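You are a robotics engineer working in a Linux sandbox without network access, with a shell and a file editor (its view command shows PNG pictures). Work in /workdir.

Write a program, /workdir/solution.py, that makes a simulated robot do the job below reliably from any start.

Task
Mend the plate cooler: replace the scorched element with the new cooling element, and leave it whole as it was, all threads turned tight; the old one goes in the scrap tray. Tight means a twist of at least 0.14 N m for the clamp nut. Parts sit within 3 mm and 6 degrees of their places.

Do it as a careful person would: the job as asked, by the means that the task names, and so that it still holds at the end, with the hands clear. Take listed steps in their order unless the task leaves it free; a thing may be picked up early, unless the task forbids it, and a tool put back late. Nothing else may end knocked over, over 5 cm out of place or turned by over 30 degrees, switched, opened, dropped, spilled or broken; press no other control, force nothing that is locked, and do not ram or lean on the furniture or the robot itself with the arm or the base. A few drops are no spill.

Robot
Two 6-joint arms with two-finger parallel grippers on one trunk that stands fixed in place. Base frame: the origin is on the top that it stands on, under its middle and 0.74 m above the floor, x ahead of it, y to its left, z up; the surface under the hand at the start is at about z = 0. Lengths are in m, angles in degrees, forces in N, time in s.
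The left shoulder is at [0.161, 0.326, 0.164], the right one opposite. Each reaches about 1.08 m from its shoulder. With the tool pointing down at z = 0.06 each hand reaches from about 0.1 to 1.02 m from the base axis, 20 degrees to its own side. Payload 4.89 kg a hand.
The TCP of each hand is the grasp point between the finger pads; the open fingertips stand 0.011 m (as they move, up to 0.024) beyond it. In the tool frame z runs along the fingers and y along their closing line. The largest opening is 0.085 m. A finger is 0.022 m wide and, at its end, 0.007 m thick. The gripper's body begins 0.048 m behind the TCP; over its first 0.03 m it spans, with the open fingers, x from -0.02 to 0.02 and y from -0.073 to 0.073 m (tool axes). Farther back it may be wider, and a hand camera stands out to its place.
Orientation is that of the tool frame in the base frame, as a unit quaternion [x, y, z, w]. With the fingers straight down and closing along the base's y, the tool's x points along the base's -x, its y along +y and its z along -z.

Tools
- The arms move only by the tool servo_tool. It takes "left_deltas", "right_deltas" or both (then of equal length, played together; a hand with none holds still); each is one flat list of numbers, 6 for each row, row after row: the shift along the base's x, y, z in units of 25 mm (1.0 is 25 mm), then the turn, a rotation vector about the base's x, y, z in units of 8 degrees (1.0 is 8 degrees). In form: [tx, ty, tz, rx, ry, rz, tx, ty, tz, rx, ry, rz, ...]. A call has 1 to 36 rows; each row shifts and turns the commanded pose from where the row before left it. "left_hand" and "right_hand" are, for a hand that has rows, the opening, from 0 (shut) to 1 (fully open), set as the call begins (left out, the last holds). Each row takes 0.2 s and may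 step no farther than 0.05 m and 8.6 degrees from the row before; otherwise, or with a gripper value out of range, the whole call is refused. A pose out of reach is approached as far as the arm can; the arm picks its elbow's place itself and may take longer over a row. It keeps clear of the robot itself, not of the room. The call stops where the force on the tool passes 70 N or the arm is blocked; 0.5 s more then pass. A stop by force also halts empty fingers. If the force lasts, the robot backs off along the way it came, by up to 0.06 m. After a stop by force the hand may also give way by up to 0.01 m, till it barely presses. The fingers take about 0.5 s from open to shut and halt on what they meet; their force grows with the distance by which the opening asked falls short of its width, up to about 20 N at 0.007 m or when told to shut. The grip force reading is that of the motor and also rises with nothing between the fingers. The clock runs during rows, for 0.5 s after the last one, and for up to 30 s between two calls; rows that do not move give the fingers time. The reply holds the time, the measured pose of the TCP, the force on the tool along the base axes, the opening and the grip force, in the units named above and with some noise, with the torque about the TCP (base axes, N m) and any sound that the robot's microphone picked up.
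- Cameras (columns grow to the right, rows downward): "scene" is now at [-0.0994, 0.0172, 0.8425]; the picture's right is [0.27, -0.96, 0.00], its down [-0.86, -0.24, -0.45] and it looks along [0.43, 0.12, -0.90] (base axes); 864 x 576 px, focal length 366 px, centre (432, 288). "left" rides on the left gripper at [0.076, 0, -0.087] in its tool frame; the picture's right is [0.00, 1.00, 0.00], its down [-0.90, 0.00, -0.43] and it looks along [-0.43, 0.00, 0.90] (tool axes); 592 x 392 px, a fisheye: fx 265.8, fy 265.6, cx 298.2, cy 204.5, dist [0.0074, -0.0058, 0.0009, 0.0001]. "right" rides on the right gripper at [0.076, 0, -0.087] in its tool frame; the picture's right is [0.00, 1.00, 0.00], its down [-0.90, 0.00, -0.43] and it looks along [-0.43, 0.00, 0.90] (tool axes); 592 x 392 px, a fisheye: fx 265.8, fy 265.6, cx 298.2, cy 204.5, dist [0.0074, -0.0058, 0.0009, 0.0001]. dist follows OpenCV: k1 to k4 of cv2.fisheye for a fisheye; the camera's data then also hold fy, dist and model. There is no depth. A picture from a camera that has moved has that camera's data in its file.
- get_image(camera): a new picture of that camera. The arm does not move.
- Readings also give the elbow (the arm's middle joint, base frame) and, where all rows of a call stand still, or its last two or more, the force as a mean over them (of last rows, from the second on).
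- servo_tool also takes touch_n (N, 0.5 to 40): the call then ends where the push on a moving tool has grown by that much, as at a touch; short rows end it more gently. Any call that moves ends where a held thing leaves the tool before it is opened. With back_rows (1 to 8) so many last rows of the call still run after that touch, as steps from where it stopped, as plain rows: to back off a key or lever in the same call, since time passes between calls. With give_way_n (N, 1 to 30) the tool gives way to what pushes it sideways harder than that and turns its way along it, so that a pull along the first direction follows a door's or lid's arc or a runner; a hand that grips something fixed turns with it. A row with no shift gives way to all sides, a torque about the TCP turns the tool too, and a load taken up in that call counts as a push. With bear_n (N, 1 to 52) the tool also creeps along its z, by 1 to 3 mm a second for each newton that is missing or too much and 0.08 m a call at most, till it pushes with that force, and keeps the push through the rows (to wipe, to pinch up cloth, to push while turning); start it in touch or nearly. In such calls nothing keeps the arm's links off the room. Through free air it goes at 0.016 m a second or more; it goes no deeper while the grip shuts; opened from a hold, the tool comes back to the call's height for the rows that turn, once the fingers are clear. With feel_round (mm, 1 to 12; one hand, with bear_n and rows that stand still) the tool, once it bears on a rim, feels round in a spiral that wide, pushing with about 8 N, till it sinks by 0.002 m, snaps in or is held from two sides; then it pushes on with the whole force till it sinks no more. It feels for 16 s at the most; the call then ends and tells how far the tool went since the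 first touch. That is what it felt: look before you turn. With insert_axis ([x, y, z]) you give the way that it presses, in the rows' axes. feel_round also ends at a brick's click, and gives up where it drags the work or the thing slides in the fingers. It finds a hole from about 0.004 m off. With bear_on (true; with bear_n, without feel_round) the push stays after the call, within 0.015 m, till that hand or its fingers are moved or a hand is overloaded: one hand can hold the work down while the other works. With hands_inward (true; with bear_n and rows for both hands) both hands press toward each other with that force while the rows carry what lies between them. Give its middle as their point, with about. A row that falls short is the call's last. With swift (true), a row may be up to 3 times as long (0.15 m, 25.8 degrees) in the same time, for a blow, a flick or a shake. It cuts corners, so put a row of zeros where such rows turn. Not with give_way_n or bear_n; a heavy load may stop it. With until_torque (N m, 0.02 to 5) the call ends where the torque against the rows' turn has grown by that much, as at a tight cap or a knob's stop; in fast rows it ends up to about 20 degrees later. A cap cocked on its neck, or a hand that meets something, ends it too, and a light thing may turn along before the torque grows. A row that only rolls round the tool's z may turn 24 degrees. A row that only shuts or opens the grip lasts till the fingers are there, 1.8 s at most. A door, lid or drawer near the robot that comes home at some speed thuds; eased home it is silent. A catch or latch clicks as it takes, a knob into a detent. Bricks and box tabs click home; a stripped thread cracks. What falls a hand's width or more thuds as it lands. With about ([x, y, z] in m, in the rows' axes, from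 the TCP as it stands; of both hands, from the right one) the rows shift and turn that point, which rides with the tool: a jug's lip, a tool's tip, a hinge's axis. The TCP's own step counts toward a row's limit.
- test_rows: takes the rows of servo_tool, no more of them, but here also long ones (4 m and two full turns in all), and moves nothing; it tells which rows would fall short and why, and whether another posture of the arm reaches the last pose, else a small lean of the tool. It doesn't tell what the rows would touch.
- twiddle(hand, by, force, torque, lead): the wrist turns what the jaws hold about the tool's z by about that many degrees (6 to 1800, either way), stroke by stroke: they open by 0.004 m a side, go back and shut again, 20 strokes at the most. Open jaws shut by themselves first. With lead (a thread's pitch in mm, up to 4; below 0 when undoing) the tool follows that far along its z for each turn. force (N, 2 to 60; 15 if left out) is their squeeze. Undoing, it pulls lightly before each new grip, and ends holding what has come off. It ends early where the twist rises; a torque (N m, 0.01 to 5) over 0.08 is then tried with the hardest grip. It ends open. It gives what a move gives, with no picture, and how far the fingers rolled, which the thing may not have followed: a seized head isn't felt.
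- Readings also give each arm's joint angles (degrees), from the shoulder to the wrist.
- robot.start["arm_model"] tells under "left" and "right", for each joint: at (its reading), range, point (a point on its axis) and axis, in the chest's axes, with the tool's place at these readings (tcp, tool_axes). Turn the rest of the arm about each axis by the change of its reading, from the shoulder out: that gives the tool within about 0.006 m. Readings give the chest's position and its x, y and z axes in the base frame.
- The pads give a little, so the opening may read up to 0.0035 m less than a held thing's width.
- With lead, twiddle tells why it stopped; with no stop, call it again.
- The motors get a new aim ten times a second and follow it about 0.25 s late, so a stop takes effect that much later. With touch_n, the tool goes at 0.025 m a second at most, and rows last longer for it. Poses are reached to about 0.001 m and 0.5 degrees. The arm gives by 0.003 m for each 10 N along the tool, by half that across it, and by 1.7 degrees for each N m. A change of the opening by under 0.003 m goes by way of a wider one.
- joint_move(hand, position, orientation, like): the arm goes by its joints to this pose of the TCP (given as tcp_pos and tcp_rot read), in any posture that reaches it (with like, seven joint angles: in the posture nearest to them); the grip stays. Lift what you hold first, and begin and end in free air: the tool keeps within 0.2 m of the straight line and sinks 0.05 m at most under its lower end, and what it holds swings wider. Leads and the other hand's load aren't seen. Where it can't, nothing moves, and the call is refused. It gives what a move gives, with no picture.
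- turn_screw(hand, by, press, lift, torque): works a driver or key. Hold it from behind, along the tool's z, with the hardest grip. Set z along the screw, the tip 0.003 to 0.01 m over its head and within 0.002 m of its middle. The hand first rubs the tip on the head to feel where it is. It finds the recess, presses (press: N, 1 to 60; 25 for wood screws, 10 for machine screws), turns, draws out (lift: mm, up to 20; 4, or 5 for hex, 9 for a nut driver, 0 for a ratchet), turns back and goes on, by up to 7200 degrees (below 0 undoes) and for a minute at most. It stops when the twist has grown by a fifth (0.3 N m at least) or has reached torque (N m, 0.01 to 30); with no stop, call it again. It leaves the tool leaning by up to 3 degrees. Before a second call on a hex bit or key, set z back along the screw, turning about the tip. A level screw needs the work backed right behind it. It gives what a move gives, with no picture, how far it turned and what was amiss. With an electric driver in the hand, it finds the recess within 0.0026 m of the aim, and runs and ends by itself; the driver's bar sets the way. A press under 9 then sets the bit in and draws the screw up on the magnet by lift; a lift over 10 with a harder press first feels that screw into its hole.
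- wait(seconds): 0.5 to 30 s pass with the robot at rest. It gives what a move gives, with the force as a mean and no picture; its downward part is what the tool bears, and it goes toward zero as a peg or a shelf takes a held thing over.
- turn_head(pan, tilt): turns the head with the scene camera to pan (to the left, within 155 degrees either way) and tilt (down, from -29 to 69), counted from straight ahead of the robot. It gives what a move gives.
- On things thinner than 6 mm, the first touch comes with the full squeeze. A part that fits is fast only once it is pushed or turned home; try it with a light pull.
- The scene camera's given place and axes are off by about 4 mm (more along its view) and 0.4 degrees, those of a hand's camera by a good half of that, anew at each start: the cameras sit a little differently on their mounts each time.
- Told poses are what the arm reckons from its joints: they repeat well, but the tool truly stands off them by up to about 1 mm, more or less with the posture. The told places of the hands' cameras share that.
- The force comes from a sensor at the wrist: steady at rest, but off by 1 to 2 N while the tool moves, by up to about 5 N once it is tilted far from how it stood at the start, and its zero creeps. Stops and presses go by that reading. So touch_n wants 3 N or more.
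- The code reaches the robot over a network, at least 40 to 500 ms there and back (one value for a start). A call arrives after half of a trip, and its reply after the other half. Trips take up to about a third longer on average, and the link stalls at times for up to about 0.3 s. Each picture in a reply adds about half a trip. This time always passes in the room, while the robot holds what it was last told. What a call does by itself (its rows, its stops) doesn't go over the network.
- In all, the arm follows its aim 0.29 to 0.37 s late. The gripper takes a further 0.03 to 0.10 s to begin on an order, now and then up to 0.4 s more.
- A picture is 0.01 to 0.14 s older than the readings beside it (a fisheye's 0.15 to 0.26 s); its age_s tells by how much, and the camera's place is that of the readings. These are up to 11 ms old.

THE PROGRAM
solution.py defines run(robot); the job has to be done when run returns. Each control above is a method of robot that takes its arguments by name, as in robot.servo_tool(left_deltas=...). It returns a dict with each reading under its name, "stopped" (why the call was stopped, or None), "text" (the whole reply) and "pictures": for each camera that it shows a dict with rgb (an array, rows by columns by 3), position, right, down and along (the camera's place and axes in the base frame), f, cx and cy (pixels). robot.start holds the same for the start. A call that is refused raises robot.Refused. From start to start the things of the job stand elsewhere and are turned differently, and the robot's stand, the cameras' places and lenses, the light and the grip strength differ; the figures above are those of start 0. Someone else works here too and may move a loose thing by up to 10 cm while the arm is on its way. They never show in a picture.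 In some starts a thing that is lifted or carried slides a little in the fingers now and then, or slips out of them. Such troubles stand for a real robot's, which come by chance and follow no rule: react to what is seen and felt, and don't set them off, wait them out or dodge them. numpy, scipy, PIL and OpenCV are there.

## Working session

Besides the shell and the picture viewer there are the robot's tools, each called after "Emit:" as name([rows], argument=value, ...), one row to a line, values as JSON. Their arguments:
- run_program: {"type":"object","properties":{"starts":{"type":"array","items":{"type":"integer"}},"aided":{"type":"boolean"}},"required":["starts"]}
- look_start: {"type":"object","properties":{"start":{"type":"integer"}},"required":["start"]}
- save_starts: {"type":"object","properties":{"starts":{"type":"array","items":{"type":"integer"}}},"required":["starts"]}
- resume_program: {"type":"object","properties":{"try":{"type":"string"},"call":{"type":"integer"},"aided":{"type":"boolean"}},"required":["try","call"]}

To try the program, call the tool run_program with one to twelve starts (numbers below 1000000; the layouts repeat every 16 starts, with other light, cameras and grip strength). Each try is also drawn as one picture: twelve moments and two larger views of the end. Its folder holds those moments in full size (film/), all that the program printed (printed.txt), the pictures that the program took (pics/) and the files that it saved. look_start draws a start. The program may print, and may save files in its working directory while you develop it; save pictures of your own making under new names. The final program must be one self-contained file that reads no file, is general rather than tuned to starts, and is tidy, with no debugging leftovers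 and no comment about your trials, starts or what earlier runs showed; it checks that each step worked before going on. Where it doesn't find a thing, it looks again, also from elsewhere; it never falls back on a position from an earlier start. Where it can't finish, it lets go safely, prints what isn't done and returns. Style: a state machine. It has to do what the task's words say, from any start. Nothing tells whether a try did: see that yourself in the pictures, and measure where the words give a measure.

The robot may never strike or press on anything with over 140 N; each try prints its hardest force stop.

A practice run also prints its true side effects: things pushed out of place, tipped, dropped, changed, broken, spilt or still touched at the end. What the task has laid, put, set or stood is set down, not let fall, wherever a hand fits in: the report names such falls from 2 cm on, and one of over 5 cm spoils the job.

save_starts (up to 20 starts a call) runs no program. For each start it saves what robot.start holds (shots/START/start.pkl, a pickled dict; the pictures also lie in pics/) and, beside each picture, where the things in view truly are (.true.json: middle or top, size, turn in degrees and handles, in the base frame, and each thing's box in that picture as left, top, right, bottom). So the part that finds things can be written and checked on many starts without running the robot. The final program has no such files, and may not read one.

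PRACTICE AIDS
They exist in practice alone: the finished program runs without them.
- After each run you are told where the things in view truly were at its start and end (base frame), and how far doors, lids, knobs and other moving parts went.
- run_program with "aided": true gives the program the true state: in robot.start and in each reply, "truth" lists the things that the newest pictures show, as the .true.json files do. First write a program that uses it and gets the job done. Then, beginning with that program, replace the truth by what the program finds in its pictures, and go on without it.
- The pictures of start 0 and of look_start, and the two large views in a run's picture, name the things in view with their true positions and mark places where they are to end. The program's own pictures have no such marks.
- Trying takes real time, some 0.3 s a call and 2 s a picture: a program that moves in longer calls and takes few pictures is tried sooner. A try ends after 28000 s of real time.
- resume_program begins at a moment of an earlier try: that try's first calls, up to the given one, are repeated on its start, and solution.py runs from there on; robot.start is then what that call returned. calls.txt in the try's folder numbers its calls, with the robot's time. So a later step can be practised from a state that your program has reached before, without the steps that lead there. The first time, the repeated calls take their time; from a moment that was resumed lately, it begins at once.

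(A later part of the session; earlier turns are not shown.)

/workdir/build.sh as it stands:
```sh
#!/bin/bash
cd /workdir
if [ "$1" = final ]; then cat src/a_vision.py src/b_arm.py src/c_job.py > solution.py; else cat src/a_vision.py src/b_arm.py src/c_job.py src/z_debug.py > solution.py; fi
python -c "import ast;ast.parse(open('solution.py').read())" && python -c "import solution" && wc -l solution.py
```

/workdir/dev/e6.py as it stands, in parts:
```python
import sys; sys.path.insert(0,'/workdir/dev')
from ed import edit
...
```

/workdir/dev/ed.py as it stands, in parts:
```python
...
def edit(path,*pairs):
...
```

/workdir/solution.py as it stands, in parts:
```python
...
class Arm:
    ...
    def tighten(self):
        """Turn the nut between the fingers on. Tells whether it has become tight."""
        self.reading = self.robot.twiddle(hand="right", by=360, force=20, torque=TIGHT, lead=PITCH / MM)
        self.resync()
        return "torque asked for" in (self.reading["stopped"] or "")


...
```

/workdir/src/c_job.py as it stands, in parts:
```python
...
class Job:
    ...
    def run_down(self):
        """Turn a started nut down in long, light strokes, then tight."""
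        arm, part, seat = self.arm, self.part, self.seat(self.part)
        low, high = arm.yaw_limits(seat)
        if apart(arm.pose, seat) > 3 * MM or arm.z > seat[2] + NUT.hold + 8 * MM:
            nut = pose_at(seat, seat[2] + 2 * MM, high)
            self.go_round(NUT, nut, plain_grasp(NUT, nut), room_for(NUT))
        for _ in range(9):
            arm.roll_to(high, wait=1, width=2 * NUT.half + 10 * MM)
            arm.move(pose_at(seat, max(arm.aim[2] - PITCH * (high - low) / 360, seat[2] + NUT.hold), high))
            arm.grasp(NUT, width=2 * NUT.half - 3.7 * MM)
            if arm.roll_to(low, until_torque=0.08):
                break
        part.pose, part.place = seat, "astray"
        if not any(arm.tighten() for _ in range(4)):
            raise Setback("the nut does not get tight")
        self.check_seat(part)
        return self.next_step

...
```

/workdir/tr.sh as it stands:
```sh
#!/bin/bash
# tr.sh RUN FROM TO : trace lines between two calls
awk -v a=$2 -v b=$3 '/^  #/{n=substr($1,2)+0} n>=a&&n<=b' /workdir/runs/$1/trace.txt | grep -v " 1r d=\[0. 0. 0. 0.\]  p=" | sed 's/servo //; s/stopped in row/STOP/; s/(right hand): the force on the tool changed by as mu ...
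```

Emit:
run_program(starts=[148,149,150,151,152,153,154,155,156,157,158,159], aided=true)

```text
start 148: the program ran to its end; ended at 1316 s after 734 calls; force stops 0; side effects: none; picture: runs/025_start148/film.png
truly, at the start (base frame, m): cooling element middle [0.265, 0.36, 0.022], turned -90.0 degrees; heat sink middle [0.3, 0.17, 0.053], turned -90.0 degrees; square fan middle [0.3, 0.17, 0.075], turned -90.0 degrees; filter guard middle [0.3, 0.17, 0.09], turned -90.0 degrees; stud collar middle [0.325, 0.195, 0.1], turned -90.0 degrees; stud collar middle [0.275, 0.145, 0.1], turned -90.0 degrees; clamp nut middle [0.325, 0.195, 0.113], turned -90.0 degrees; clamp nut middle [0.275, 0.145, 0.113], turned -90.0 degrees; scrap tray top [0.27, -0.05, 0.015], turned 90.0 degrees; cooler leaflet middle [0.613, 0.158, 0.133], turned -90.0 degrees; grey work sock middle [0.391, 0.701, 0.003], its own corners (two of the hem, then the upper outer ends) [[0.575, 0.649, 0.006], [0.391, 0.79, 0.001], [0.189, 0.693, 0.002], [0.227, 0.622, 0.005]], the middle of its top edge [0.413, 0.689, 0.002], 100% lying open; beige project board middle [0.34, 0.17, 0.01], turned -90.0 degrees; cold plate middle [0.3, 0.17, 0.062], turned -90.0 degrees; scrap tray middle [0.27, -0.05, 0.02], turned -90.0 degrees; grey work sock middle [0.391, 0.826, 0.003], its own corners (two of the hem, then the upper outer ends) [[0.575, 0.774, 0.006], [0.391, 0.915, 0.001], [0.189, 0.818, 0.002], [0.227, 0.747, 0.005]], the middle of its top edge [0.413, 0.814, 0.002], 100% lying open; yellow duster middle [0.066, 0.671, 0.02], its own corners [[0.154, 0.72, 0.009], [-0.013, 0.765, 0.006], [-0.025, 0.604, 0.005], [0.156, 0.61, 0.005]], 32% lying open
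truly, at the end (base frame, m): cooling element middle [0.3, 0.17, 0.039], turned -91.0 degrees; heat sink middle [0.301, 0.17, 0.054], turned -90.0 degrees; square fan middle [0.3, 0.17, 0.075], turned -90.0 degrees; filter guard middle [0.3, 0.17, 0.09], turned -90.0 degrees; stud collar middle [0.325, 0.195, 0.1], turned -58.0 degrees; stud collar middle [0.274, 0.144, 0.1], turned -58.0 degrees; clamp nut middle [0.325, 0.195, 0.113], turned -44.0 degrees; clamp nut middle [0.276, 0.145, 0.113], turned 15.0 degrees; scorched element middle [0.271, -0.05, 0.017], turned -90.0 degrees; scrap tray top [0.27, -0.05, 0.015], turned 90.0 degrees; scrap tray middle [0.27, -0.05, 0.02], turned -90.0 degrees; cold plate middle [0.3, 0.17, 0.062], turned -90.0 degrees; beige project board middle [0.34, 0.17, 0.01], turned -90.0 degrees; orange t-shirt middle [0.363, -0.357, 0.048], its own corners (two of the hem, then the upper outer ends) [[0.354, -0.263, 0.007], [0.382, -0.368, 0.006], [0.233, -0.277, 0.016], [0.422, -0.288, 0.005]], the middle of its top edge [0.33, -0.468, 0.009], 12% lying open; cooler leaflet middle [0.613, 0.158, 0.133], turned -90.0 degrees
[328] drop heat sink up
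[331] ~heat sink has slipped out of the fingers.
[384] drop fan up
[387] ~fan has slipped out of the fingers.
[441] drop guard carry
[444] ~guard has slipped out of the fingers.
[644] ~clamp nut has slid in the fingers.
[733] The cooler is mended.
end t=1316 calls=734 real=1369

start 149: the program ran to its end; ended at 1988 s after 931 calls; force stops 0; side effects: none; picture: runs/025_start149/film.png
truly, at the start (base frame, m): cooling element middle [0.215, 0.31, 0.022], turned -90.0 degrees; heat sink middle [0.25, 0.12, 0.053], turned -90.0 degrees; square fan middle [0.25, 0.12, 0.075], turned -90.0 degrees; filter guard middle [0.25, 0.12, 0.09], turned -90.0 degrees; stud collar middle [0.275, 0.145, 0.1], turned -90.0 degrees; stud collar middle [0.225, 0.095, 0.1], turned -90.0 degrees; clamp nut middle [0.275, 0.145, 0.113], turned -90.0 degrees; clamp nut middle [0.225, 0.095, 0.113], turned -90.0 degrees; scrap tray top [0.22, -0.1, 0.015], turned 90.0 degrees; orange t-shirt middle [0.333, -0.411, 0.046], its own corners (two of the hem, then the upper outer ends) [[0.326, -0.315, 0.008], [0.352, -0.421, 0.006], [0.202, -0.329, 0.016], [0.395, -0.341, 0.005]], the middle of its top edge [0.296, -0.521, 0.008], 12% lying open; grey work sock middle [0.341, 0.651, 0.003], its own corners (two of the hem, then the upper outer ends) [[0.525, 0.599, 0.006], [0.341, 0.74, 0.001], [0.139, 0.643, 0.002], [0.177, 0.572, 0.005]], the middle of its top edge [0.363, 0.639, 0.002], 100% lying open; grey work sock middle [0.341, 0.776, 0.003], its own corners (two of the hem, then the upper outer ends) [[0.525, 0.724, 0.006], [0.341, 0.865, 0.001], [0.139, 0.768, 0.002], [0.177, 0.697, 0.005]], the middle of its top edge [0.363, 0.764, 0.002], 100%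 lying open
truly, at the end (base frame, m): cooling element middle [0.249, 0.12, 0.039], turned -90.0 degrees; heat sink middle [0.249, 0.12, 0.054], turned -90.0 degrees; square fan middle [0.249, 0.12, 0.075], turned -180.0 degrees; filter guard middle [0.249, 0.12, 0.09], turned -89.0 degrees; stud collar middle [0.274, 0.145, 0.1], turned -25.0 degrees; stud collar middle [0.224, 0.095, 0.1], turned -9.0 degrees; clamp nut middle [0.275, 0.145, 0.113], turned 44.0 degrees; clamp nut middle [0.225, 0.095, 0.113], turned 14.0 degrees; scorched element middle [0.219, -0.103, 0.017], turned -90.0 degrees; scrap tray top [0.22, -0.102, 0.015], turned 90.0 degrees; scrap tray middle [0.22, -0.102, 0.02], turned -90.0 degrees; cold plate middle [0.25, 0.12, 0.062], turned -89.0 degrees; beige project board middle [0.29, 0.12, 0.01], turned -90.0 degrees; orange t-shirt middle [0.333, -0.411, 0.046], its own corners (two of the hem, then the upper outer ends) [[0.326, -0.315, 0.008], [0.352, -0.421, 0.006], [0.202, -0.329, 0.016], [0.395, -0.341, 0.005]], the middle of its top edge [0.296, -0.521, 0.008], 12% lying open; cooler leaflet middle [0.565, 0.12, 0.133], turned -90.0 degrees; green wiping cloth middle [0.017, 0.776, 0.02], its own corners [[-0.006, 0.851, 0.01], [-0.076, 0.706, 0.005], [0.106, 0.707, 0.014], [0.085, 0.851, 0.042]], 30% lying open
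[239] drop fan carry
[242] ~fan has slipped out of the fingers.
[467] ~fingers did not meet the fan.
[496] drop fan carry
[499] ~fan has slipped out of the fingers.
[594] drop guard carry
[597] ~guard has slipped out of the fingers.
[659] ~collar does not lie where it did.
[702] ~collar does not lie where it did.
[745] ~clamp nut does not lie where it did.
[930] The cooler is mended.
end t=1987 calls=931 real=1848

start 150: the program ran to its end; ended at 1286 s after 732 calls; force stops 0; side effects: none; picture: runs/025_start150/film.png
truly, at the start (base frame, m): cooling element middle [0.265, 0.36, 0.022], turned -90.0 degrees; heat sink middle [0.3, 0.17, 0.053], turned -90.0 degrees; square fan middle [0.3, 0.17, 0.075], turned -90.0 degrees; filter guard middle [0.3, 0.17, 0.09], turned -90.0 degrees; stud collar middle [0.325, 0.195, 0.1], turned -90.0 degrees; stud collar middle [0.275, 0.145, 0.1], turned -90.0 degrees; clamp nut middle [0.325, 0.195, 0.113], turned -90.0 degrees; clamp nut middle [0.275, 0.145, 0.113], turned -90.0 degrees; scrap tray top [0.27, -0.05, 0.015], turned 90.0 degrees; cold plate middle [0.3, 0.17, 0.062], turned -90.0 degrees; scrap tray middle [0.27, -0.05, 0.02], turned -90.0 degrees; beige project board middle [0.34, 0.17, 0.01], turned -90.0 degrees; cooler leaflet middle [0.615, 0.17, 0.133], turned -90.0 degrees; grey work sock middle [0.391, 0.701, 0.003], its own corners (two of the hem, then the upper outer ends) [[0.575, 0.649, 0.006], [0.391, 0.79, 0.001], [0.189, 0.693, 0.002], [0.227, 0.622, 0.005]], the middle of its top edge [0.413, 0.689, 0.002], 100% lying open
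truly, at the end (base frame, m): cooling element middle [0.299, 0.171, 0.039], turned -91.0 degrees; heat sink middle [0.299, 0.171, 0.054], turned -90.0 degrees; square fan middle [0.299, 0.171, 0.075], turned -90.0 degrees; filter guard middle [0.3, 0.171, 0.09], turned -90.0 degrees; stud collar middle [0.325, 0.196, 0.1], turned -65.0 degrees; stud collar middle [0.274, 0.146, 0.1], turned -38.0 degrees; clamp nut middle [0.325, 0.196, 0.113], turned -101.0 degrees; clamp nut middle [0.275, 0.146, 0.113], turned -29.0 degrees; scorched element middle [0.27, -0.049, 0.017], turned -90.0 degrees; scrap tray top [0.27, -0.05, 0.015], turned 90.0 degrees; scrap tray middle [0.27, -0.05, 0.02], turned -90.0 degrees; cold plate middle [0.3, 0.171, 0.062], turned -90.0 degrees; beige project board middle [0.34, 0.171, 0.01], turned -90.0 degrees; orange t-shirt middle [0.363, -0.357, 0.048], its own corners (two of the hem, then the upper outer ends) [[0.354, -0.263, 0.007], [0.382, -0.368, 0.006], [0.233, -0.277, 0.016], [0.422, -0.288, 0.005]], the middle of its top edge [0.33, -0.468, 0.009], 12% lying open; cooler leaflet middle [0.615, 0.17, 0.133], turned -90.0 degrees
[242] drop fan carry
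[245] ~fan has slipped out of the fingers.
[375] drop heat sink down
[378] ~heat sink has slipped out of the fingers.
[462] drop fan down
[465] ~fan has slipped out of the fingers.
[731] The cooler is mended.
end t=1286 calls=732 real=1420

start 151: the program ran to its end; ended at 1592 s after 795 calls; force stops 0; side effects: none; picture: runs/025_start151/film.png
truly, at the start (base frame, m): cooling element middle [0.215, 0.31, 0.022], turned -90.0 degrees; heat sink middle [0.25, 0.12, 0.053], turned -90.0 degrees; square fan middle [0.25, 0.12, 0.075], turned -90.0 degrees; filter guard middle [0.25, 0.12, 0.09], turned -90.0 degrees; stud collar middle [0.275, 0.145, 0.1], turned -90.0 degrees; stud collar middle [0.225, 0.095, 0.1], turned -90.0 degrees; clamp nut middle [0.275, 0.145, 0.113], turned -90.0 degrees; clamp nut middle [0.225, 0.095, 0.113], turned -90.0 degrees; scrap tray top [0.22, -0.1, 0.015], turned 90.0 degrees; orange t-shirt middle [0.333, -0.411, 0.046], its own corners (two of the hem, then the upper outer ends) [[0.326, -0.315, 0.008], [0.352, -0.421, 0.006], [0.202, -0.329, 0.016], [0.395, -0.341, 0.005]], the middle of its top edge [0.296, -0.521, 0.008], 12% lying open; washing basket middle [0.308, -0.527, 0.043], turned 178.0 degrees; scrap tray middle [0.22, -0.1, 0.02], turned -90.0 degrees; grey work sock middle [0.341, 0.651, 0.003], its own corners (two of the hem, then the upper outer ends) [[0.525, 0.599, 0.006], [0.341, 0.74, 0.001], [0.139, 0.643, 0.002], [0.177, 0.572, 0.005]], the middle of its top edge [0.363, 0.639, 0.002], 100% lying open; cooler leaflet middle [0.565, 0.12, 0.133], turned -90.0 degrees
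truly, at the end (base frame, m): cooling element middle [0.25, 0.12, 0.039], turned -91.0 degrees; heat sink middle [0.249, 0.121, 0.054], turned -90.0 degrees; square fan middle [0.249, 0.12, 0.075], turned -90.0 degrees; filter guard middle [0.25, 0.12, 0.09], turned -90.0 degrees; stud collar middle [0.275, 0.145, 0.1], turned -67.0 degrees; stud collar middle [0.224, 0.095, 0.1], turned -28.0 degrees; clamp nut middle [0.275, 0.145, 0.113], turned -75.0 degrees; clamp nut middle [0.225, 0.095, 0.113], turned 14.0 degrees; scorched element middle [0.22, -0.099, 0.017], turned -90.0 degrees; scrap tray top [0.22, -0.1, 0.015], turned 90.0 degrees; scrap tray middle [0.22, -0.1, 0.02], turned -90.0 degrees; cold plate middle [0.25, 0.12, 0.062], turned -90.0 degrees; beige project board middle [0.29, 0.12, 0.01], turned -90.0 degrees; orange t-shirt middle [0.333, -0.411, 0.046], its own corners (two of the hem, then the upper outer ends) [[0.326, -0.315, 0.008], [0.352, -0.421, 0.006], [0.202, -0.329, 0.016], [0.395, -0.341, 0.005]], the middle of its top edge [0.296, -0.521, 0.008], 12% lying open; cooler leaflet middle [0.565, 0.12, 0.133], turned -90.0 degrees; green wiping cloth middle [0.017, 0.776, 0.02], its own corners [[-0.006, 0.851, 0.01], [-0.076, 0.706, 0.005], [0.106, 0.707, 0.014], [0.085, 0.851, 0.042]], 30% lying open
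[279] drop scorched element carry
[282] ~scorched element has slipped out of the fingers.
[366] drop heat sink carry
[369] ~heat sink has slipped out of the fingers.
[409] ~heat sink has slipped out of the fingers.
[496] drop fan down
[499] ~fan has slipped out of the fingers.
[651] ~clamp nut has slid in the fingers.
[794] The cooler is mended.
end t=1592 calls=795 real=1793

start 152: the program ran to its end; ended at 1514 s after 833 calls; force stops 0; side effects: none; picture: runs/025_start152/film.png
truly, at the start (base frame, m): cooling element middle [0.265, 0.36, 0.022], turned -90.0 degrees; heat sink middle [0.3, 0.17, 0.053], turned -90.0 degrees; square fan middle [0.3, 0.17, 0.075], turned -90.0 degrees; filter guard middle [0.3, 0.17, 0.09], turned -90.0 degrees; stud collar middle [0.325, 0.195, 0.1], turned -90.0 degrees; stud collar middle [0.275, 0.145, 0.1], turned -90.0 degrees; clamp nut middle [0.325, 0.195, 0.113], turned -90.0 degrees; clamp nut middle [0.275, 0.145, 0.113], turned -90.0 degrees; scrap tray top [0.27, -0.05, 0.015], turned 90.0 degrees; cooler leaflet middle [0.615, 0.17, 0.133], turned -90.0 degrees; grey work sock middle [0.391, 0.701, 0.003], its own corners (two of the hem, then the upper outer ends) [[0.575, 0.649, 0.006], [0.391, 0.79, 0.001], [0.189, 0.693, 0.002], [0.227, 0.622, 0.005]], the middle of its top edge [0.413, 0.689, 0.002], 100% lying open; grey work sock middle [0.391, 0.826, 0.003], its own corners (two of the hem, then the upper outer ends) [[0.575, 0.774, 0.006], [0.391, 0.915, 0.001], [0.189, 0.818, 0.002], [0.227, 0.747, 0.005]], the middle of its top edge [0.413, 0.814, 0.002], 100% lying open; beige project board middle [0.34, 0.17, 0.01], turned -90.0 degrees; cold plate middle [0.3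, 0.17, 0.062], turned -90.0 degrees; scrap tray middle [0.27, -0.05, 0.02], turned -90.0 degrees
truly, at the end (base frame, m): cooling element middle [0.3, 0.17, 0.039], turned -91.0 degrees; heat sink middle [0.3, 0.17, 0.054], turned -91.0 degrees; square fan middle [0.3, 0.17, 0.075], turned -91.0 degrees; filter guard middle [0.3, 0.17, 0.09], turned -91.0 degrees; stud collar middle [0.325, 0.194, 0.1], turned -53.0 degrees; stud collar middle [0.274, 0.144, 0.1], turned 8.0 degrees; clamp nut middle [0.325, 0.195, 0.113], turned -88.0 degrees; clamp nut middle [0.275, 0.145, 0.113], turned 14.0 degrees; scorched element middle [0.27, -0.05, 0.017], turned -90.0 degrees; scrap tray top [0.27, -0.05, 0.015], turned 90.0 degrees; scrap tray middle [0.27, -0.05, 0.02], turned -90.0 degrees; cold plate middle [0.3, 0.17, 0.062], turned -90.0 degrees; beige project board middle [0.34, 0.17, 0.01], turned -90.0 degrees; orange t-shirt middle [0.363, -0.357, 0.048], its own corners (two of the hem, then the upper outer ends) [[0.354, -0.263, 0.007], [0.382, -0.368, 0.006], [0.233, -0.277, 0.016], [0.422, -0.288, 0.005]], the middle of its top edge [0.33, -0.468, 0.009], 12% lying open; cooler leaflet middle [0.615, 0.17, 0.133], turned -90.0 degrees
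[331] drop heat sink carry
[334] ~heat sink has slipped out of the fingers.
[386] ~heat sink has slipped out of the fingers.
[387] Trying again: stopped in row 3 (right hand): the held thing left the tool; the commanded p
[473] drop fan down
[476] ~fan has slipped out of the fingers.
[552] drop guard up
[555] ~guard has slipped out of the fingers.
[587] ~guard has slid in the fingers.
[624] ~guard has slid in the fingers.
[626] ~guard has slipped out of the fingers.
[832] The cooler is mended.
end t=1514 calls=833 real=1746

start 153: the program ran to its end; ended at 1261 s after 728 calls; force stops 0; side effects: none; picture: runs/025_start153/film.png
truly, at the start (base frame, m): cooling element middle [0.265, 0.36, 0.022], turned -90.0 degrees; heat sink middle [0.3, 0.17, 0.053], turned -90.0 degrees; square fan middle [0.3, 0.17, 0.075], turned -90.0 degrees; filter guard middle [0.3, 0.17, 0.09], turned -90.0 degrees; stud collar middle [0.325, 0.195, 0.1], turned -90.0 degrees; stud collar middle [0.275, 0.145, 0.1], turned -90.0 degrees; clamp nut middle [0.325, 0.195, 0.113], turned -90.0 degrees; clamp nut middle [0.275, 0.145, 0.113], turned -90.0 degrees; scrap tray top [0.27, -0.05, 0.015], turned 90.0 degrees; scrap tray middle [0.27, -0.05, 0.02], turned -90.0 degrees; grey work sock middle [0.391, 0.701, 0.003], its own corners (two of the hem, then the upper outer ends) [[0.575, 0.649, 0.006], [0.391, 0.79, 0.001], [0.189, 0.693, 0.002], [0.227, 0.622, 0.005]], the middle of its top edge [0.413, 0.689, 0.002], 100% lying open; cold plate middle [0.3, 0.17, 0.062], turned -90.0 degrees; cooler leaflet middle [0.615, 0.17, 0.133], turned -90.0 degrees; beige project board middle [0.34, 0.17, 0.01], turned -90.0 degrees; grey work sock middle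 [0.391, 0.826, 0.003], its own corners (two of the hem, then the upper outer ends) [[0.575, 0.774, 0.006], [0.391, 0.915, 0.001], [0.189, 0.818, 0.002], [0.227, 0.747, 0.005]], the middle of its top edge [0.413, 0.814, 0.002], 100% lying open
truly, at the end (base frame, m): cooling element middle [0.301, 0.17, 0.039], turned -90.0 degrees; heat sink middle [0.301, 0.17, 0.054], turned -90.0 degrees; square fan middle [0.3, 0.17, 0.075], turned -90.0 degrees; filter guard middle [0.301, 0.17, 0.09], turned -90.0 degrees; stud collar middle [0.325, 0.195, 0.1], turned -64.0 degrees; stud collar middle [0.275, 0.144, 0.1], turned -86.0 degrees; clamp nut middle [0.326, 0.195, 0.113], turned -49.0 degrees; clamp nut middle [0.276, 0.145, 0.113], turned -45.0 degrees; scorched element middle [0.27, -0.049, 0.017], turned -90.0 degrees; scrap tray top [0.27, -0.05, 0.015], turned 90.0 degrees; scrap tray middle [0.27, -0.05, 0.02], turned -90.0 degrees; cold plate middle [0.301, 0.17, 0.062], turned -90.0 degrees; beige project board middle [0.341, 0.17, 0.01], turned -90.0 degrees; orange t-shirt middle [0.363, -0.357, 0.048], its own corners (two of the hem, then the upper outer ends) [[0.354, -0.263, 0.007], [0.382, -0.368, 0.006], [0.233, -0.277, 0.016], [0.422, -0.288, 0.005]], the middle of its top edge [0.33, -0.468, 0.009], 12% lying open; cooler leaflet middle [0.615, 0.17, 0.133], turned -90.0 degrees
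[329] drop heat sink up
[332] ~heat sink has slipped out of the fingers.
[360] ~heat sink has slipped out of the fingers.
[418] drop fan down
[421] ~fan has slipped out of the fingers.
[498] drop guard carry
[501] ~guard has slipped out of the fingers.
[727] The cooler is mended.
end t=1261 calls=728 real=1419

start 154: the program ran to its end; ended at 1482 s after 752 calls; force stops 0; side effects: none; picture: runs/025_start154/film.png
truly, at the start (base frame, m): cooling element middle [0.265, 0.36, 0.022], turned -90.0 degrees; heat sink middle [0.3, 0.17, 0.053], turned -90.0 degrees; square fan middle [0.3, 0.17, 0.075], turned -90.0 degrees; filter guard middle [0.3, 0.17, 0.09], turned -90.0 degrees; stud collar middle [0.325, 0.195, 0.1], turned -90.0 degrees; stud collar middle [0.275, 0.145, 0.1], turned -90.0 degrees; clamp nut middle [0.325, 0.195, 0.113], turned -90.0 degrees; clamp nut middle [0.275, 0.145, 0.113], turned -90.0 degrees; scrap tray top [0.27, -0.05, 0.015], turned 90.0 degrees; cooler leaflet middle [0.615, 0.17, 0.133], turned -90.0 degrees; beige project board middle [0.34, 0.17, 0.01], turned -90.0 degrees; cold plate middle [0.3, 0.17, 0.062], turned -90.0 degrees; scrap tray middle [0.27, -0.05, 0.02], turned -90.0 degrees; grey work sock middle [0.391, 0.701, 0.003], its own corners (two of the hem, then the upper outer ends) [[0.575, 0.649, 0.006], [0.391, 0.79, 0.001], [0.189, 0.693, 0.002], [0.227, 0.622, 0.005]], the middle of its top edge [0.413, 0.689, 0.002], 100% lying open
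truly, at the end (base frame, m): cooling element middle [0.301, 0.17, 0.039], turned -91.0 degrees; heat sink middle [0.301, 0.17, 0.054], turned -90.0 degrees; square fan middle [0.3, 0.17, 0.075], turned -91.0 degrees; filter guard middle [0.3, 0.17, 0.09], turned -91.0 degrees; stud collar middle [0.325, 0.195, 0.1], turned -52.0 degrees; stud collar middle [0.274, 0.145, 0.1], turned -36.0 degrees; clamp nut middle [0.325, 0.195, 0.113], turned -56.0 degrees; clamp nut middle [0.275, 0.145, 0.113], turned 12.0 degrees; scorched element middle [0.27, -0.05, 0.017], turned -90.0 degrees; scrap tray top [0.27, -0.05, 0.015], turned 90.0 degrees; scrap tray middle [0.27, -0.05, 0.02], turned -90.0 degrees; cold plate middle [0.3, 0.17, 0.062], turned -90.0 degrees; beige project board middle [0.34, 0.17, 0.01], turned -90.0 degrees; orange t-shirt middle [0.363, -0.357, 0.048], its own corners (two of the hem, then the upper outer ends) [[0.354, -0.263, 0.007], [0.382, -0.368, 0.006], [0.233, -0.277, 0.016], [0.422, -0.288, 0.005]], the middle of its top edge [0.33, -0.468, 0.009], 12% lying open; cooler leaflet middle [0.615, 0.17, 0.133], turned -90.0 degrees
[222] drop guard carry
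[225] ~guard has slipped out of the fingers.
[296] drop heat sink carry
[299] ~heat sink has slipped out of the fingers.
[411] drop heat sink down
[414] ~heat sink has slipped out of the fingers.
[467] ~fingers did not meet the heat sink.
[751] The cooler is mended.
end t=1482 calls=752 real=1725

start 155: the program ran to its end; ended at 2294 s after 953 calls; force stops 0; side effects: none; picture: runs/025_start155/film.png
truly, at the start (base frame, m): cooling element middle [0.265, 0.36, 0.022], turned -90.0 degrees; heat sink middle [0.3, 0.17, 0.053], turned -90.0 degrees; square fan middle [0.3, 0.17, 0.075], turned -90.0 degrees; filter guard middle [0.3, 0.17, 0.09], turned -90.0 degrees; stud collar middle [0.325, 0.195, 0.1], turned -90.0 degrees; stud collar middle [0.275, 0.145, 0.1], turned -90.0 degrees; clamp nut middle [0.325, 0.195, 0.113], turned -90.0 degrees; clamp nut middle [0.275, 0.145, 0.113], turned -90.0 degrees; scrap tray top [0.27, -0.05, 0.015], turned 90.0 degrees; grey work sock middle [0.391, 0.701, 0.003], its own corners (two of the hem, then the upper outer ends) [[0.575, 0.649, 0.006], [0.391, 0.79, 0.001], [0.189, 0.693, 0.002], [0.227, 0.622, 0.005]], the middle of its top edge [0.413, 0.689, 0.002], 100% lying open; cold plate middle [0.3, 0.17, 0.062], turned -90.0 degrees; cooler leaflet middle [0.615, 0.17, 0.133], turned -90.0 degrees; scrap tray middle [0.27, -0.05, 0.02], turned -90.0 degrees; beige project board middle [0.34, 0.17, 0.01], turned -90.0 degrees; grey work sock middle [0.391, 0.826, 0.003], its own corners (two of the hem, then the upper outer ends) [[0.575, 0.774, 0.006], [0.391, 0.915, 0.001], [0.189, 0.818, 0.002], [0.227, 0.747, 0.005]], the middle of its top edge [0.413, 0.814, 0.002],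 100% lying open
truly, at the end (base frame, m): cooling element middle [0.299, 0.17, 0.039], turned -91.0 degrees; heat sink middle [0.299, 0.17, 0.054], turned -91.0 degrees; square fan middle [0.299, 0.17, 0.075], turned -91.0 degrees; filter guard middle [0.299, 0.17, 0.09], turned -91.0 degrees; stud collar middle [0.325, 0.194, 0.1], turned -59.0 degrees; stud collar middle [0.273, 0.145, 0.1], turned -44.0 degrees; clamp nut middle [0.325, 0.195, 0.113], turned -100.0 degrees; clamp nut middle [0.274, 0.146, 0.113], turned -47.0 degrees; scorched element middle [0.271, -0.05, 0.017], turned -90.0 degrees; scrap tray top [0.27, -0.05, 0.015], turned 90.0 degrees; scrap tray middle [0.27, -0.05, 0.02], turned -90.0 degrees; cold plate middle [0.3, 0.17, 0.062], turned -91.0 degrees; beige project board middle [0.34, 0.17, 0.01], turned -90.0 degrees; orange t-shirt middle [0.363, -0.357, 0.048], its own corners (two of the hem, then the upper outer ends) [[0.354, -0.263, 0.007], [0.382, -0.368, 0.006], [0.233, -0.277, 0.016], [0.422, -0.288, 0.005]], the middle of its top edge [0.33, -0.468, 0.009], 12% lying open; cooler leaflet middle [0.615, 0.17, 0.133], turned -90.0 degrees
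[241] drop fan carry
[244] ~fan has slipped out of the fingers.
[299] drop heat sink carry
[302] ~heat sink has slipped out of the fingers.
[488] ~fingers met something on their way round the heat sink.
[574] drop new element down
[577] ~new element has slipped out of the fingers.
[715] ~guard has slid in the fingers.
[813] ~clamp nut does not lie where it did.
[952] The cooler is mended.
end t=2294 calls=953 real=2657

start 156: the program ran to its end; ended at 1633 s after 796 calls; force stops 0; side effects: none; picture: runs/025_start156/film.png
truly, at the start (base frame, m): cooling element middle [0.265, 0.36, 0.022], turned -90.0 degrees; heat sink middle [0.3, 0.17, 0.053], turned -90.0 degrees; square fan middle [0.3, 0.17, 0.075], turned -90.0 degrees; filter guard middle [0.3, 0.17, 0.09], turned -90.0 degrees; stud collar middle [0.325, 0.195, 0.1], turned -90.0 degrees; stud collar middle [0.275, 0.145, 0.1], turned -90.0 degrees; clamp nut middle [0.325, 0.195, 0.113], turned -90.0 degrees; clamp nut middle [0.275, 0.145, 0.113], turned -90.0 degrees; scrap tray top [0.27, -0.05, 0.015], turned 90.0 degrees; cold plate middle [0.3, 0.17, 0.062], turned -90.0 degrees; beige project board middle [0.34, 0.17, 0.01], turned -90.0 degrees; cooler leaflet middle [0.615, 0.17, 0.133], turned -90.0 degrees; scrap tray middle [0.27, -0.05, 0.02], turned -90.0 degrees; grey work sock middle [0.391, 0.701, 0.003], its own corners (two of the hem, then the upper outer ends) [[0.575, 0.649, 0.006], [0.391, 0.79, 0.001], [0.189, 0.693, 0.002], [0.227, 0.622, 0.005]], the middle of its top edge [0.413, 0.689, 0.002], 100% lying open
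truly, at the end (base frame, m): cooling element middle [0.301, 0.17, 0.039], turned -91.0 degrees; heat sink middle [0.301, 0.17, 0.054], turned -90.0 degrees; square fan middle [0.3, 0.169, 0.075], turned -90.0 degrees; filter guard middle [0.3, 0.17, 0.09], turned -91.0 degrees; stud collar middle [0.325, 0.194, 0.1], turned -78.0 degrees; stud collar middle [0.274, 0.145, 0.1], turned -16.0 degrees; clamp nut middle [0.326, 0.194, 0.113], turned -101.0 degrees; clamp nut middle [0.275, 0.145, 0.113], turned -31.0 degrees; scorched element middle [0.27, -0.05, 0.017], turned -90.0 degrees; scrap tray top [0.27, -0.05, 0.015], turned 90.0 degrees; scrap tray middle [0.27, -0.05, 0.02], turned -90.0 degrees; cold plate middle [0.3, 0.17, 0.062], turned -91.0 degrees; beige project board middle [0.34, 0.17, 0.01], turned -90.0 degrees; orange t-shirt middle [0.363, -0.357, 0.048], its own corners (two of the hem, then the upper outer ends) [[0.354, -0.263, 0.007], [0.382, -0.368, 0.006], [0.233, -0.277, 0.016], [0.422, -0.288, 0.005]], the middle of its top edge [0.33, -0.468, 0.009], 12% lying open; cooler leaflet middle [0.615, 0.17, 0.133], turned -90.0 degrees
[310] drop new element carry
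[313] ~new element has slipped out of the fingers.
[340] ~new element has slipped out of the fingers.
[395] drop heat sink carry
[398] ~heat sink has slipped out of the fingers.
[473] ~heat sink has slid in the fingers.
[536] drop fan down
[539] ~fan has slipped out of the fingers.
[795] The cooler is mended.
end t=1633 calls=796 real=1751

start 157: the program ran to its end; ended at 1744 s after 839 calls; force stops 0; side effects: none; picture: runs/025_start157/film.png
truly, at the start (base frame, m): cooling element middle [0.265, 0.36, 0.022], turned -90.0 degrees; heat sink middle [0.3, 0.17, 0.053], turned -90.0 degrees; square fan middle [0.3, 0.17, 0.075], turned -90.0 degrees; filter guard middle [0.3, 0.17, 0.09], turned -90.0 degrees; stud collar middle [0.325, 0.195, 0.1], turned -90.0 degrees; stud collar middle [0.275, 0.145, 0.1], turned -90.0 degrees; clamp nut middle [0.325, 0.195, 0.113], turned -90.0 degrees; clamp nut middle [0.275, 0.145, 0.113], turned -90.0 degrees; scrap tray top [0.27, -0.05, 0.015], turned 90.0 degrees; cooler leaflet middle [0.615, 0.17, 0.133], turned -90.0 degrees; beige project board middle [0.34, 0.17, 0.01], turned -90.0 degrees; cold plate middle [0.3, 0.17, 0.062], turned -90.0 degrees; scrap tray middle [0.27, -0.05, 0.02], turned -90.0 degrees; grey work sock middle [0.391, 0.701, 0.003], its own corners (two of the hem, then the upper outer ends) [[0.575, 0.649, 0.006], [0.391, 0.79, 0.001], [0.189, 0.693, 0.002], [0.227, 0.622, 0.005]], the middle of its top edge [0.413, 0.689, 0.002], 100% lying open
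truly, at the end (base frame, m): cooling element middle [0.3, 0.17, 0.039], turned -90.0 degrees; heat sink middle [0.3, 0.17, 0.054], turned -89.0 degrees; square fan middle [0.3, 0.17, 0.075], turned -90.0 degrees; filter guard middle [0.3, 0.17, 0.09], turned -90.0 degrees; stud collar middle [0.325, 0.195, 0.1], turned -69.0 degrees; stud collar middle [0.274, 0.145, 0.1], turned -47.0 degrees; clamp nut middle [0.325, 0.195, 0.113], turned -112.0 degrees; clamp nut middle [0.276, 0.145, 0.113], turned 14.0 degrees; scorched element middle [0.27, -0.05, 0.017], turned -89.0 degrees; scrap tray top [0.269, -0.051, 0.015], turned 90.0 degrees; scrap tray middle [0.269, -0.051, 0.02], turned -90.0 degrees; cold plate middle [0.3, 0.17, 0.062], turned -90.0 degrees; beige project board middle [0.34, 0.17, 0.01], turned -90.0 degrees; orange t-shirt middle [0.363, -0.357, 0.048], its own corners (two of the hem, then the upper outer ends) [[0.354, -0.263, 0.007], [0.382, -0.368, 0.006], [0.233, -0.277, 0.016], [0.422, -0.288, 0.005]], the middle of its top edge [0.33, -0.468, 0.009], 12% lying open; cooler leaflet middle [0.615, 0.17, 0.133], turned -90.0 degrees
[245] drop fan down
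[248] ~fan has slipped out of the fingers.
[296] ~scorched element has slipped out of the fingers.
[322] drop scorched element down
[325] ~scorched element has slipped out of the fingers.
[436] drop fan down
[439] ~fan has slipped out of the fingers.
[494] ~fan has slid in the fingers.
[641] ~nut does not get tight.
[754] ~fingers did not meet the clamp nut.
[838] The cooler is mended.
end t=1744 calls=839 real=1647

start 158: the program ran to its end; ended at 1404 s after 737 calls; force stops 0; side effects: none; picture: runs/025_start158/film.png
truly, at the start (base frame, m): cooling element middle [0.265, 0.36, 0.022], turned -90.0 degrees; heat sink middle [0.3, 0.17, 0.053], turned -90.0 degrees; square fan middle [0.3, 0.17, 0.075], turned -90.0 degrees; filter guard middle [0.3, 0.17, 0.09], turned -90.0 degrees; stud collar middle [0.325, 0.195, 0.1], turned -90.0 degrees; stud collar middle [0.275, 0.145, 0.1], turned -90.0 degrees; clamp nut middle [0.325, 0.195, 0.113], turned -90.0 degrees; clamp nut middle [0.275, 0.145, 0.113], turned -90.0 degrees; scrap tray top [0.27, -0.05, 0.015], turned 90.0 degrees; grey work sock middle [0.391, 0.701, 0.003], its own corners (two of the hem, then the upper outer ends) [[0.575, 0.649, 0.006], [0.391, 0.79, 0.001], [0.189, 0.693, 0.002], [0.227, 0.622, 0.005]], the middle of its top edge [0.413, 0.689, 0.002], 100% lying open; cooler leaflet middle [0.615, 0.17, 0.133], turned -90.0 degrees; grey work sock middle [0.391, 0.826, 0.003], its own corners (two of the hem, then the upper outer ends) [[0.575, 0.774, 0.006], [0.391, 0.915, 0.001], [0.189, 0.818, 0.002], [0.227, 0.747, 0.005]], the middle of its top edge [0.413, 0.814, 0.002], 100% lying open; scrap tray middle [0.27, -0.05, 0.02], turned -90.0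 degrees; beige project board middle [0.34, 0.17, 0.01], turned -90.0 degrees; cold plate middle [0.3, 0.17, 0.062], turned -90.0 degrees
truly, at the end (base frame, m): cooling element middle [0.3, 0.171, 0.039], turned -91.0 degrees; heat sink middle [0.299, 0.17, 0.054], turned -91.0 degrees; square fan middle [0.299, 0.17, 0.075], turned -91.0 degrees; filter guard middle [0.299, 0.171, 0.09], turned -91.0 degrees; stud collar middle [0.325, 0.195, 0.1], turned -55.0 degrees; stud collar middle [0.274, 0.146, 0.1], turned -51.0 degrees; clamp nut middle [0.325, 0.195, 0.113], turned -95.0 degrees; clamp nut middle [0.275, 0.146, 0.113], turned -31.0 degrees; scorched element middle [0.27, -0.049, 0.017], turned -90.0 degrees; scrap tray top [0.27, -0.05, 0.015], turned 90.0 degrees; scrap tray middle [0.27, -0.05, 0.02], turned -90.0 degrees; cold plate middle [0.3, 0.171, 0.062], turned -91.0 degrees; beige project board middle [0.34, 0.171, 0.01], turned -90.0 degrees; orange t-shirt middle [0.363, -0.357, 0.048], its own corners (two of the hem, then the upper outer ends) [[0.354, -0.263, 0.007], [0.382, -0.368, 0.006], [0.233, -0.277, 0.016], [0.422, -0.288, 0.005]], the middle of its top edge [0.33, -0.468, 0.009], 12% lying open; cooler leaflet middle [0.615, 0.17, 0.133], turned -90.0 degrees
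[269] ~heat sink is caught on the cooler.
[381] drop heat sink down
[384] ~heat sink has slipped out of the fingers.
[466] drop fan up
[469] ~fan has slipped out of the fingers.
[524] drop guard up
[527] ~guard has slipped out of the fingers.
[736] The cooler is mended.
end t=1404 calls=737 real=1613

start 159: the program ran to its end; ended at 1282 s after 743 calls; force stops 0; side effects: none; picture: runs/025_start159/film.png
truly, at the start (base frame, m): cooling element middle [0.265, 0.36, 0.022], turned -90.0 degrees; heat sink middle [0.3, 0.17, 0.053], turned -90.0 degrees; square fan middle [0.3, 0.17, 0.075], turned -90.0 degrees; filter guard middle [0.3, 0.17, 0.09], turned -90.0 degrees; stud collar middle [0.325, 0.195, 0.1], turned -90.0 degrees; stud collar middle [0.275, 0.145, 0.1], turned -90.0 degrees; clamp nut middle [0.325, 0.195, 0.113], turned -90.0 degrees; clamp nut middle [0.275, 0.145, 0.113], turned -90.0 degrees; scrap tray top [0.27, -0.05, 0.015], turned 90.0 degrees; grey work sock middle [0.391, 0.701, 0.003], its own corners (two of the hem, then the upper outer ends) [[0.575, 0.649, 0.006], [0.391, 0.79, 0.001], [0.189, 0.693, 0.002], [0.227, 0.622, 0.005]], the middle of its top edge [0.413, 0.689, 0.002], 100% lying open; cold plate middle [0.3, 0.17, 0.062], turned -90.0 degrees; cooler leaflet middle [0.615, 0.17, 0.133], turned -90.0 degrees; beige project board middle [0.34, 0.17, 0.01], turned -90.0 degrees; scrap tray middle [0.27, -0.05, 0.02], turned -90.0 degrees; grey work sock middle [0.391, 0.826, 0.003], its own corners (two of the hem, then the upper outer ends) [[0.575, 0.774, 0.006], [0.391, 0.915, 0.001], [0.189, 0.818, 0.002], [0.227, 0.747, 0.005]], the middle of its top edge [0.413, 0.814, 0.002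], 100% lying open
truly, at the end (base frame, m): cooling element middle [0.3, 0.17, 0.039], turned -91.0 degrees; heat sink middle [0.301, 0.171, 0.054], turned -91.0 degrees; square fan middle [0.3, 0.17, 0.075], turned -91.0 degrees; filter guard middle [0.3, 0.17, 0.09], turned -91.0 degrees; stud collar middle [0.325, 0.195, 0.1], turned -50.0 degrees; stud collar middle [0.274, 0.145, 0.1], turned -57.0 degrees; clamp nut middle [0.325, 0.195, 0.113], turned -59.0 degrees; clamp nut middle [0.275, 0.145, 0.113], turned -65.0 degrees; scorched element middle [0.27, -0.049, 0.017], turned -90.0 degrees; scrap tray top [0.27, -0.05, 0.015], turned 90.0 degrees; scrap tray middle [0.27, -0.05, 0.02], turned -90.0 degrees; cold plate middle [0.3, 0.17, 0.062], turned -91.0 degrees; beige project board middle [0.34, 0.17, 0.01], turned -90.0 degrees; orange t-shirt middle [0.363, -0.357, 0.048], its own corners (two of the hem, then the upper outer ends) [[0.354, -0.263, 0.007], [0.382, -0.368, 0.006], [0.233, -0.277, 0.016], [0.422, -0.288, 0.005]], the middle of its top edge [0.33, -0.468, 0.009], 12% lying open; cooler leaflet middle [0.615, 0.17, 0.133], turned -90.0 degrees
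[240] drop fan carry
[243] ~fan has slipped out of the fingers.
[318] drop scorched element up
[321] ~scorched element has slipped out of the fingers.
[457] drop fan carry
[460] ~fan has slipped out of the fingers.
[742] The cooler is mended.
end t=1282 calls=743 real=1284
```

```bash
cd /workdir && cp -r src src_v4 && ./tr.sh 025_start157 622 642 230; echo ======; ./tr.sh 025_start158 255 272 200;  echo ======; ./tr.sh 025_start152 383 390 200
```

```text
 #623 pic clampnut:[358,46,19],163.0,0
STATE start_nut clamp nut left=2 call=623 real=1064
 #624 t=1125 9r d=[0. -0.1 121. 0. ] p=[358.5 46. 157.7] [0 0 0] F=[-0.5, -0.5, -0.4] Tz=0.01 w=20.0 g=35.4 
 #625 t=1131 28r d=[-32.4 150.5 0.2 216.8] p=[325.6 196.8 157.9] [-143 0 0] F=[-0.7, -0.3, 0.5] Tz=0.0 w=20.0 g=35.9 
 #626 t=1132 1r d=[0.2 -0.2 -13.8 0. ] p=[325.2 197.3 143.8] [-143 0 0] F=[-1.1, 0.0, 0.6] Tz=0.01 w=20.0 g=35.8 
 #628 pic clampnut:[325,198,125],20.0,0
 slide clamp nut 0.05
 #629 t=1136 5r d=[0.6 -0.6 -13.7 -0.2] {'touch_n': 3.0} p=[326. 196.1 136.2] [-143 0 0] F=[-1.3, -1.9, -1.1] Tz=0.03 w=19.1 g=35.5 STOP 4 
 #630 t=1137 1r d=[0.3 -0.2 -1. -0.1] p=[326. 196.1 136.2] [-143 0 0] F=[-0.5, -1.0, -0.2] Tz=0.04 w=19.1 g=36.0 
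 #631 t=1141 14r d=[0. 0. 0. -323.9] {'until_torque': 0.08} p=[326. 196.4 135.7] [-107 0 0] F=[-1.8, -3.8, -1.2] Tz=0.03 w=19.1 g=35.2 
 #632 t=1143 4r d=[0.1 0.1 2. 0. ] p=[326. 196.6 135.9] [-107 0 0] F=[-2.0, -2.4, -6.1] Tz=-0.02 w=19.1 g=35.7 
 #633 t=1144 1r d=[0. 0. -2.4 0. ] p=[326.1 196.2 135.6] [-107 0 0] F=[-1.6, -2.3, -1.4] Tz=-0.01 w=19.1 g=35.3 
STATE run_down clamp nut left=2 call=633 real=1085
 #634 t=1148 15r d=[0. 0. 0. 324.] {'h': 0.36} p=[326.4 196.9 136. ] [-143 0 0] F=[-1.3, -0.3, -0.8] Tz=0.01 w=30.4 g=0.1 
 #635 t=1150 1r d=[-0.3 -0.3 -0.6 -0.1] p=[325.5 196.6 136. ] [-143 0 0] F=[-0.7, -0.2, 0.0] Tz=0.01 w=30.4 g=0.2 
 #636 t=1151 1r d=[0. 0. 0. 0.] {'h': 0.2} p=[326.1 196. 135.5] [-143 0 0] F=[-0.9, -3.2, 0.9] Tz=-0.01 w=20.3 g=13.9 
 #637 t=1154 14r d=[0. 0. 0. -324.] {'until_torque': 0.08} p=[326.4 195.7 134.9] [12 0 0] F=[-1.4, -1.1, 0.7] Tz=0.02 w=19.7 g=11.8 STOP 11 (right hand): the torque grew by the amount asked; the commanded pose is now the measured 
 #638 t=1183 twidd 1r d=[0. 0. 0. 0.] {'by': 360.0, 'force': 20.0, 'torque': 0.2, 'lead': 0.7} p=[325.9 195.5 133.9] [13 0 0] F=[-0.9, -0.1, 0.6] Tz=0.02 w=29.6 g=0.0 ['fingers rolled: 360.0', 'strokes: 4']
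 #639 t=1211 twidd 1r d=[0. 0. 0. 0.] {'by': 360.0, 'force': 20.0, 'torque': 0.2, 'lead': 0.7} p=[326. 195.4 133.4] [13 1 0] F=[-1.0, 0.1, 0.8] Tz=0.01 w=29.6 g=0.0 ['fingers rolled: 360.0', 'strokes: 4']
 #640 t=1238 twidd 1r d=[0. 0. 0. 0.] {'by': 360.0, 'force': 20.0, 'torque': 0.2, 'lead': 0.7} p=[325.7 195.4 132.9] [13 1 1] F=[-0.7, 0.1, 0.5] Tz=0.01 w=29.6 g=0.1 ['fingers rolled: 360.0', 'strokes: 4']
 #641 t=1265 twidd 1r d=[0. 0. 0. 0.] {'by': 360.0, 'force': 20.0, 'torque': 0.2, 'lead': 0.7} p=[325.4 195.1 132.6] [13 1 1] F=[-0.7, 0.0, -0.1] Tz=0.01 w=29.6 g=0.0 ['fingers rolled: 360.0', 'strokes: 4']
PRINT Trying again: the nut does not get tight.
STATE search clamp nut left=2 call=641 real=1195
 #642 t=1267 4r d=[0. 0. 50.7 0. ] p=[325.8 195.3 184. ] [13 0 0] F=[-0.9, 0.0, 0.1] Tz=0.0 w=29.6 g=0.0 
======
 #255 t=420 4r d=[0. -0.1 -68.3 0. ] p=[299.2 172.3 89.6] [0 0 0] F=[-0.2, -0.5, 0.6] Tz=0.02 w=72.0 g=0.1 
 #256 t=422 6r d=[0. -0.2 -28. -0. ] {'touch_n': 6.0} p=[299.4 172.5 61.7] [0 0 0] F=[-0.3, -0.1, 0.5] Tz=0.02 w=72.0 g=0.0 
 #257 t=424 1r d=[0. 0. 0. 0.] {'h': 0.0} p=[299.2 171.6 61.8] [0 0 0] F=[0.5, -2.6, 0.9] Tz=0.01 w=58.8 g=31.0 
 #259 pic 
 #260 t=427 20r d=[-0.1 -0.3 96.5 -0. ] {'touch_n': 3.5} p=[299.2 171.4 74.3] [0 0 0] F=[-0.5, -1.0, -0.4] Tz=-0.02 w=58.8 g=30.6 STOP 5 
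 #261 t=429 5r d=[0. 0. 0. 0.] {'give_way_n': 1.5} p=[299.1 171.4 74.1] [0 0 0] F=[-0.4, -0.5, 0.0] Tz=-0.02 w=58.8 g=30.4 
 #262 t=430 17r d=[0. 0. 84. 0.] {'touch_n': 3.5} p=[298.9 171.4 74.8] [0 0 0] F=[-0.7, 0.0, -0.5] Tz=0.03 w=58.8 g=30.4 STOP 3 
 #263 t=432 5r d=[0. 0. 0. 0.] {'give_way_n': 1.5} p=[299. 171.4 74.8] [0 0 0] F=[-0.6, -0.2, -0.2] Tz=0.02 w=58.8 g=30.9 
 #264 t=433 17r d=[0. 0. 83.3 0. ] {'touch_n': 3.5} p=[299.5 171.5 75.5] [0 0 0] F=[-0.5, -0.6, -0.3] Tz=0.03 w=58.8 g=30.2 STOP 2 
 #265 t=435 5r d=[0. 0. 0. 0.] {'give_way_n': 1.5} p=[299.6 171.5 75.4] [0 0 0] F=[-0.5, -0.4, -0.4] Tz=0.03 w=58.8 g=30.5 
 #266 t=436 17r d=[0. 0. 82.7 0. ] {'touch_n': 3.5} p=[299.3 171.6 75.9] [0 0 0] F=[-0.2, -0.5, -0.5] Tz=0.01 w=58.8 g=30.5 STOP 2 
 #267 t=438 5r d=[0. 0. 0. 0.] {'give_way_n': 1.5} p=[299.4 171.5 76. ] [0 0 0] F=[-0.2, -0.2, -0.3] Tz=0.01 w=58.8 g=30.7 
 #268 t=439 5r d=[0. 0. -14.2 0. ] {'touch_n': 3.0} p=[299.3 171.5 75.2] [0 0 0] F=[-0.3, -0.6, -0.6] Tz=-0.01 w=58.8 g=30.6 STOP 2 
 #269 t=440 1r d=[0. 0. 0. 0.] {'h': 0.84} p=[299.3 171.6 75.2] [0 0 0] F=[-0.1, -0.4, 0.7] Tz=0.01 w=72.5 g=0.0 
PRINT Trying again: the heat sink is caught on the cooler.
STATE search heat sink left=10 call=269 real=427
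 #270 t=442 8r d=[0. -0. 107.9 0. ] p=[299.1 171.8 183.7] [0 0 0] F=[0.0, -0.4, 0.0] Tz=0.01 w=72.5 g=0.0 
 #271 t=444 4r d=[65.9 -69.8 47.8 0.1] {'h': 0.0} p=[365.4 101.7 231.2] [0 0 0] F=[-0.3, -0.5, 0.4] Tz=0.03 w=0.0 g=23.5 
======
 #383 t=687 6r d=[-0.3 3.3 -27.5 0.1] {'touch_n': 6.0} p=[326.5 86.2 35.7] [89 7 0] F=[-0.3, 0.3, 0.2] Tz=-0.02 w=71.6 g=0.1 
 #384 t=689 1r d=[0. 0. 0. 0.] {'h': 0.0} p=[326.6 86.1 35.8] [90 7 0] F=[0.1, 0.9, 0.6] Tz=-0.01 w=58.8 g=31.6 
 #385 t=690 3r d=[0. 0. 5. 0.] {'give_way_n': 3.0} p=[326.8 86.6 40.9] [90 0 0] F=[-0.4, 0.3, -0.8] Tz=-0.01 w=58.8 g=31.5 
 #386 t=692 29r d=[0. 0. 142. 0.] {'touch_n': 3.5} p=[326.7 86.4 64.4] [90 0 0] F=[-1.3, -1.6, 7.0] Tz=-0.01 w=0.0 g=22.2 STOP 7 
PRINT Trying again: the heat sink has slipped out of the fingers.
STATE search heat sink left=7 call=386 real=913
 #387 t=693 8r d=[0. 0. 118.5 0. ] p=[327.3 86.9 75.8] [90 0 0] F=[-0.1, 0.7, -0.2] Tz=-0.01 w=0.0 g=25.6 STOP 3 (right hand): the held thing left the tool; the commanded pose is now the measured one 
PRINT Trying again: STOP 3 (right hand): the held thing left the tool; the commanded pose is now the measured one.
STATE search heat sink left=7 call=387 real=914
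 #388 t=696 8r d=[0. 0. 107.1 0. ] p=[326.5 86.5 182. ] [90 0 0] F=[0.2, 0.8, -0.5] Tz=-0.03 w=0.0 g=26.1 
 #389 t=699 12r d=[45.7 -0.3 48.4 -89.6] {'h': 0.0} p=[372.7 86.6 229.9] [0 0 0] F=[0.1, 0.2, -0.3] Tz=-0.02 w=0.0 g=26.2 
```

```bash
cd /workdir && python - <<'P'
import sys
sys.path.insert(0,'/workdir/dev'); from ed import edit
edit('c_job.py',
('''        if not any(arm.tighten() for _ in range(4)):''','''        if not any(arm.tighten() for _ in range(10)):'''))
P
./build.sh final && cp solution.py final_v2.py && diff final_v1.py final_v2.py; awk 'length>120' solution.py | wc -l
```

```text
1547 solution.py
681c681
<             snug = pitch == shift == 0 and tilt(pose) < 1 and angle % (kind.symmetry or 15) == 0
---
>             snug = pitch == shift == 0 and tilt(pose) < 1 and (angle == 0 or not kind.symmetry)
949c949
<                     self.part.pose = pose_at(self.arm.pose, self.floor)
---
>                     self.part.pose = pose_at(self.arm.pose, self.floor, carried(self.grip.inside, self.arm.pose)[3])
1089c1089,1091
<         """Note where a part has been seen."""
---
>         """Note where a part has been seen. Of the yaws that look alike, it gets the one nearest to its last."""
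>         if part.kind.symmetry:
>             pose[3] = nearest(pose[3], (self.cooler if part.pose is None else part.pose)[3], part.kind.symmetry)
1506c1508
<         if not any(arm.tighten() for _ in range(4)):
---
>         if not any(arm.tighten() for _ in range(10)):
0
```

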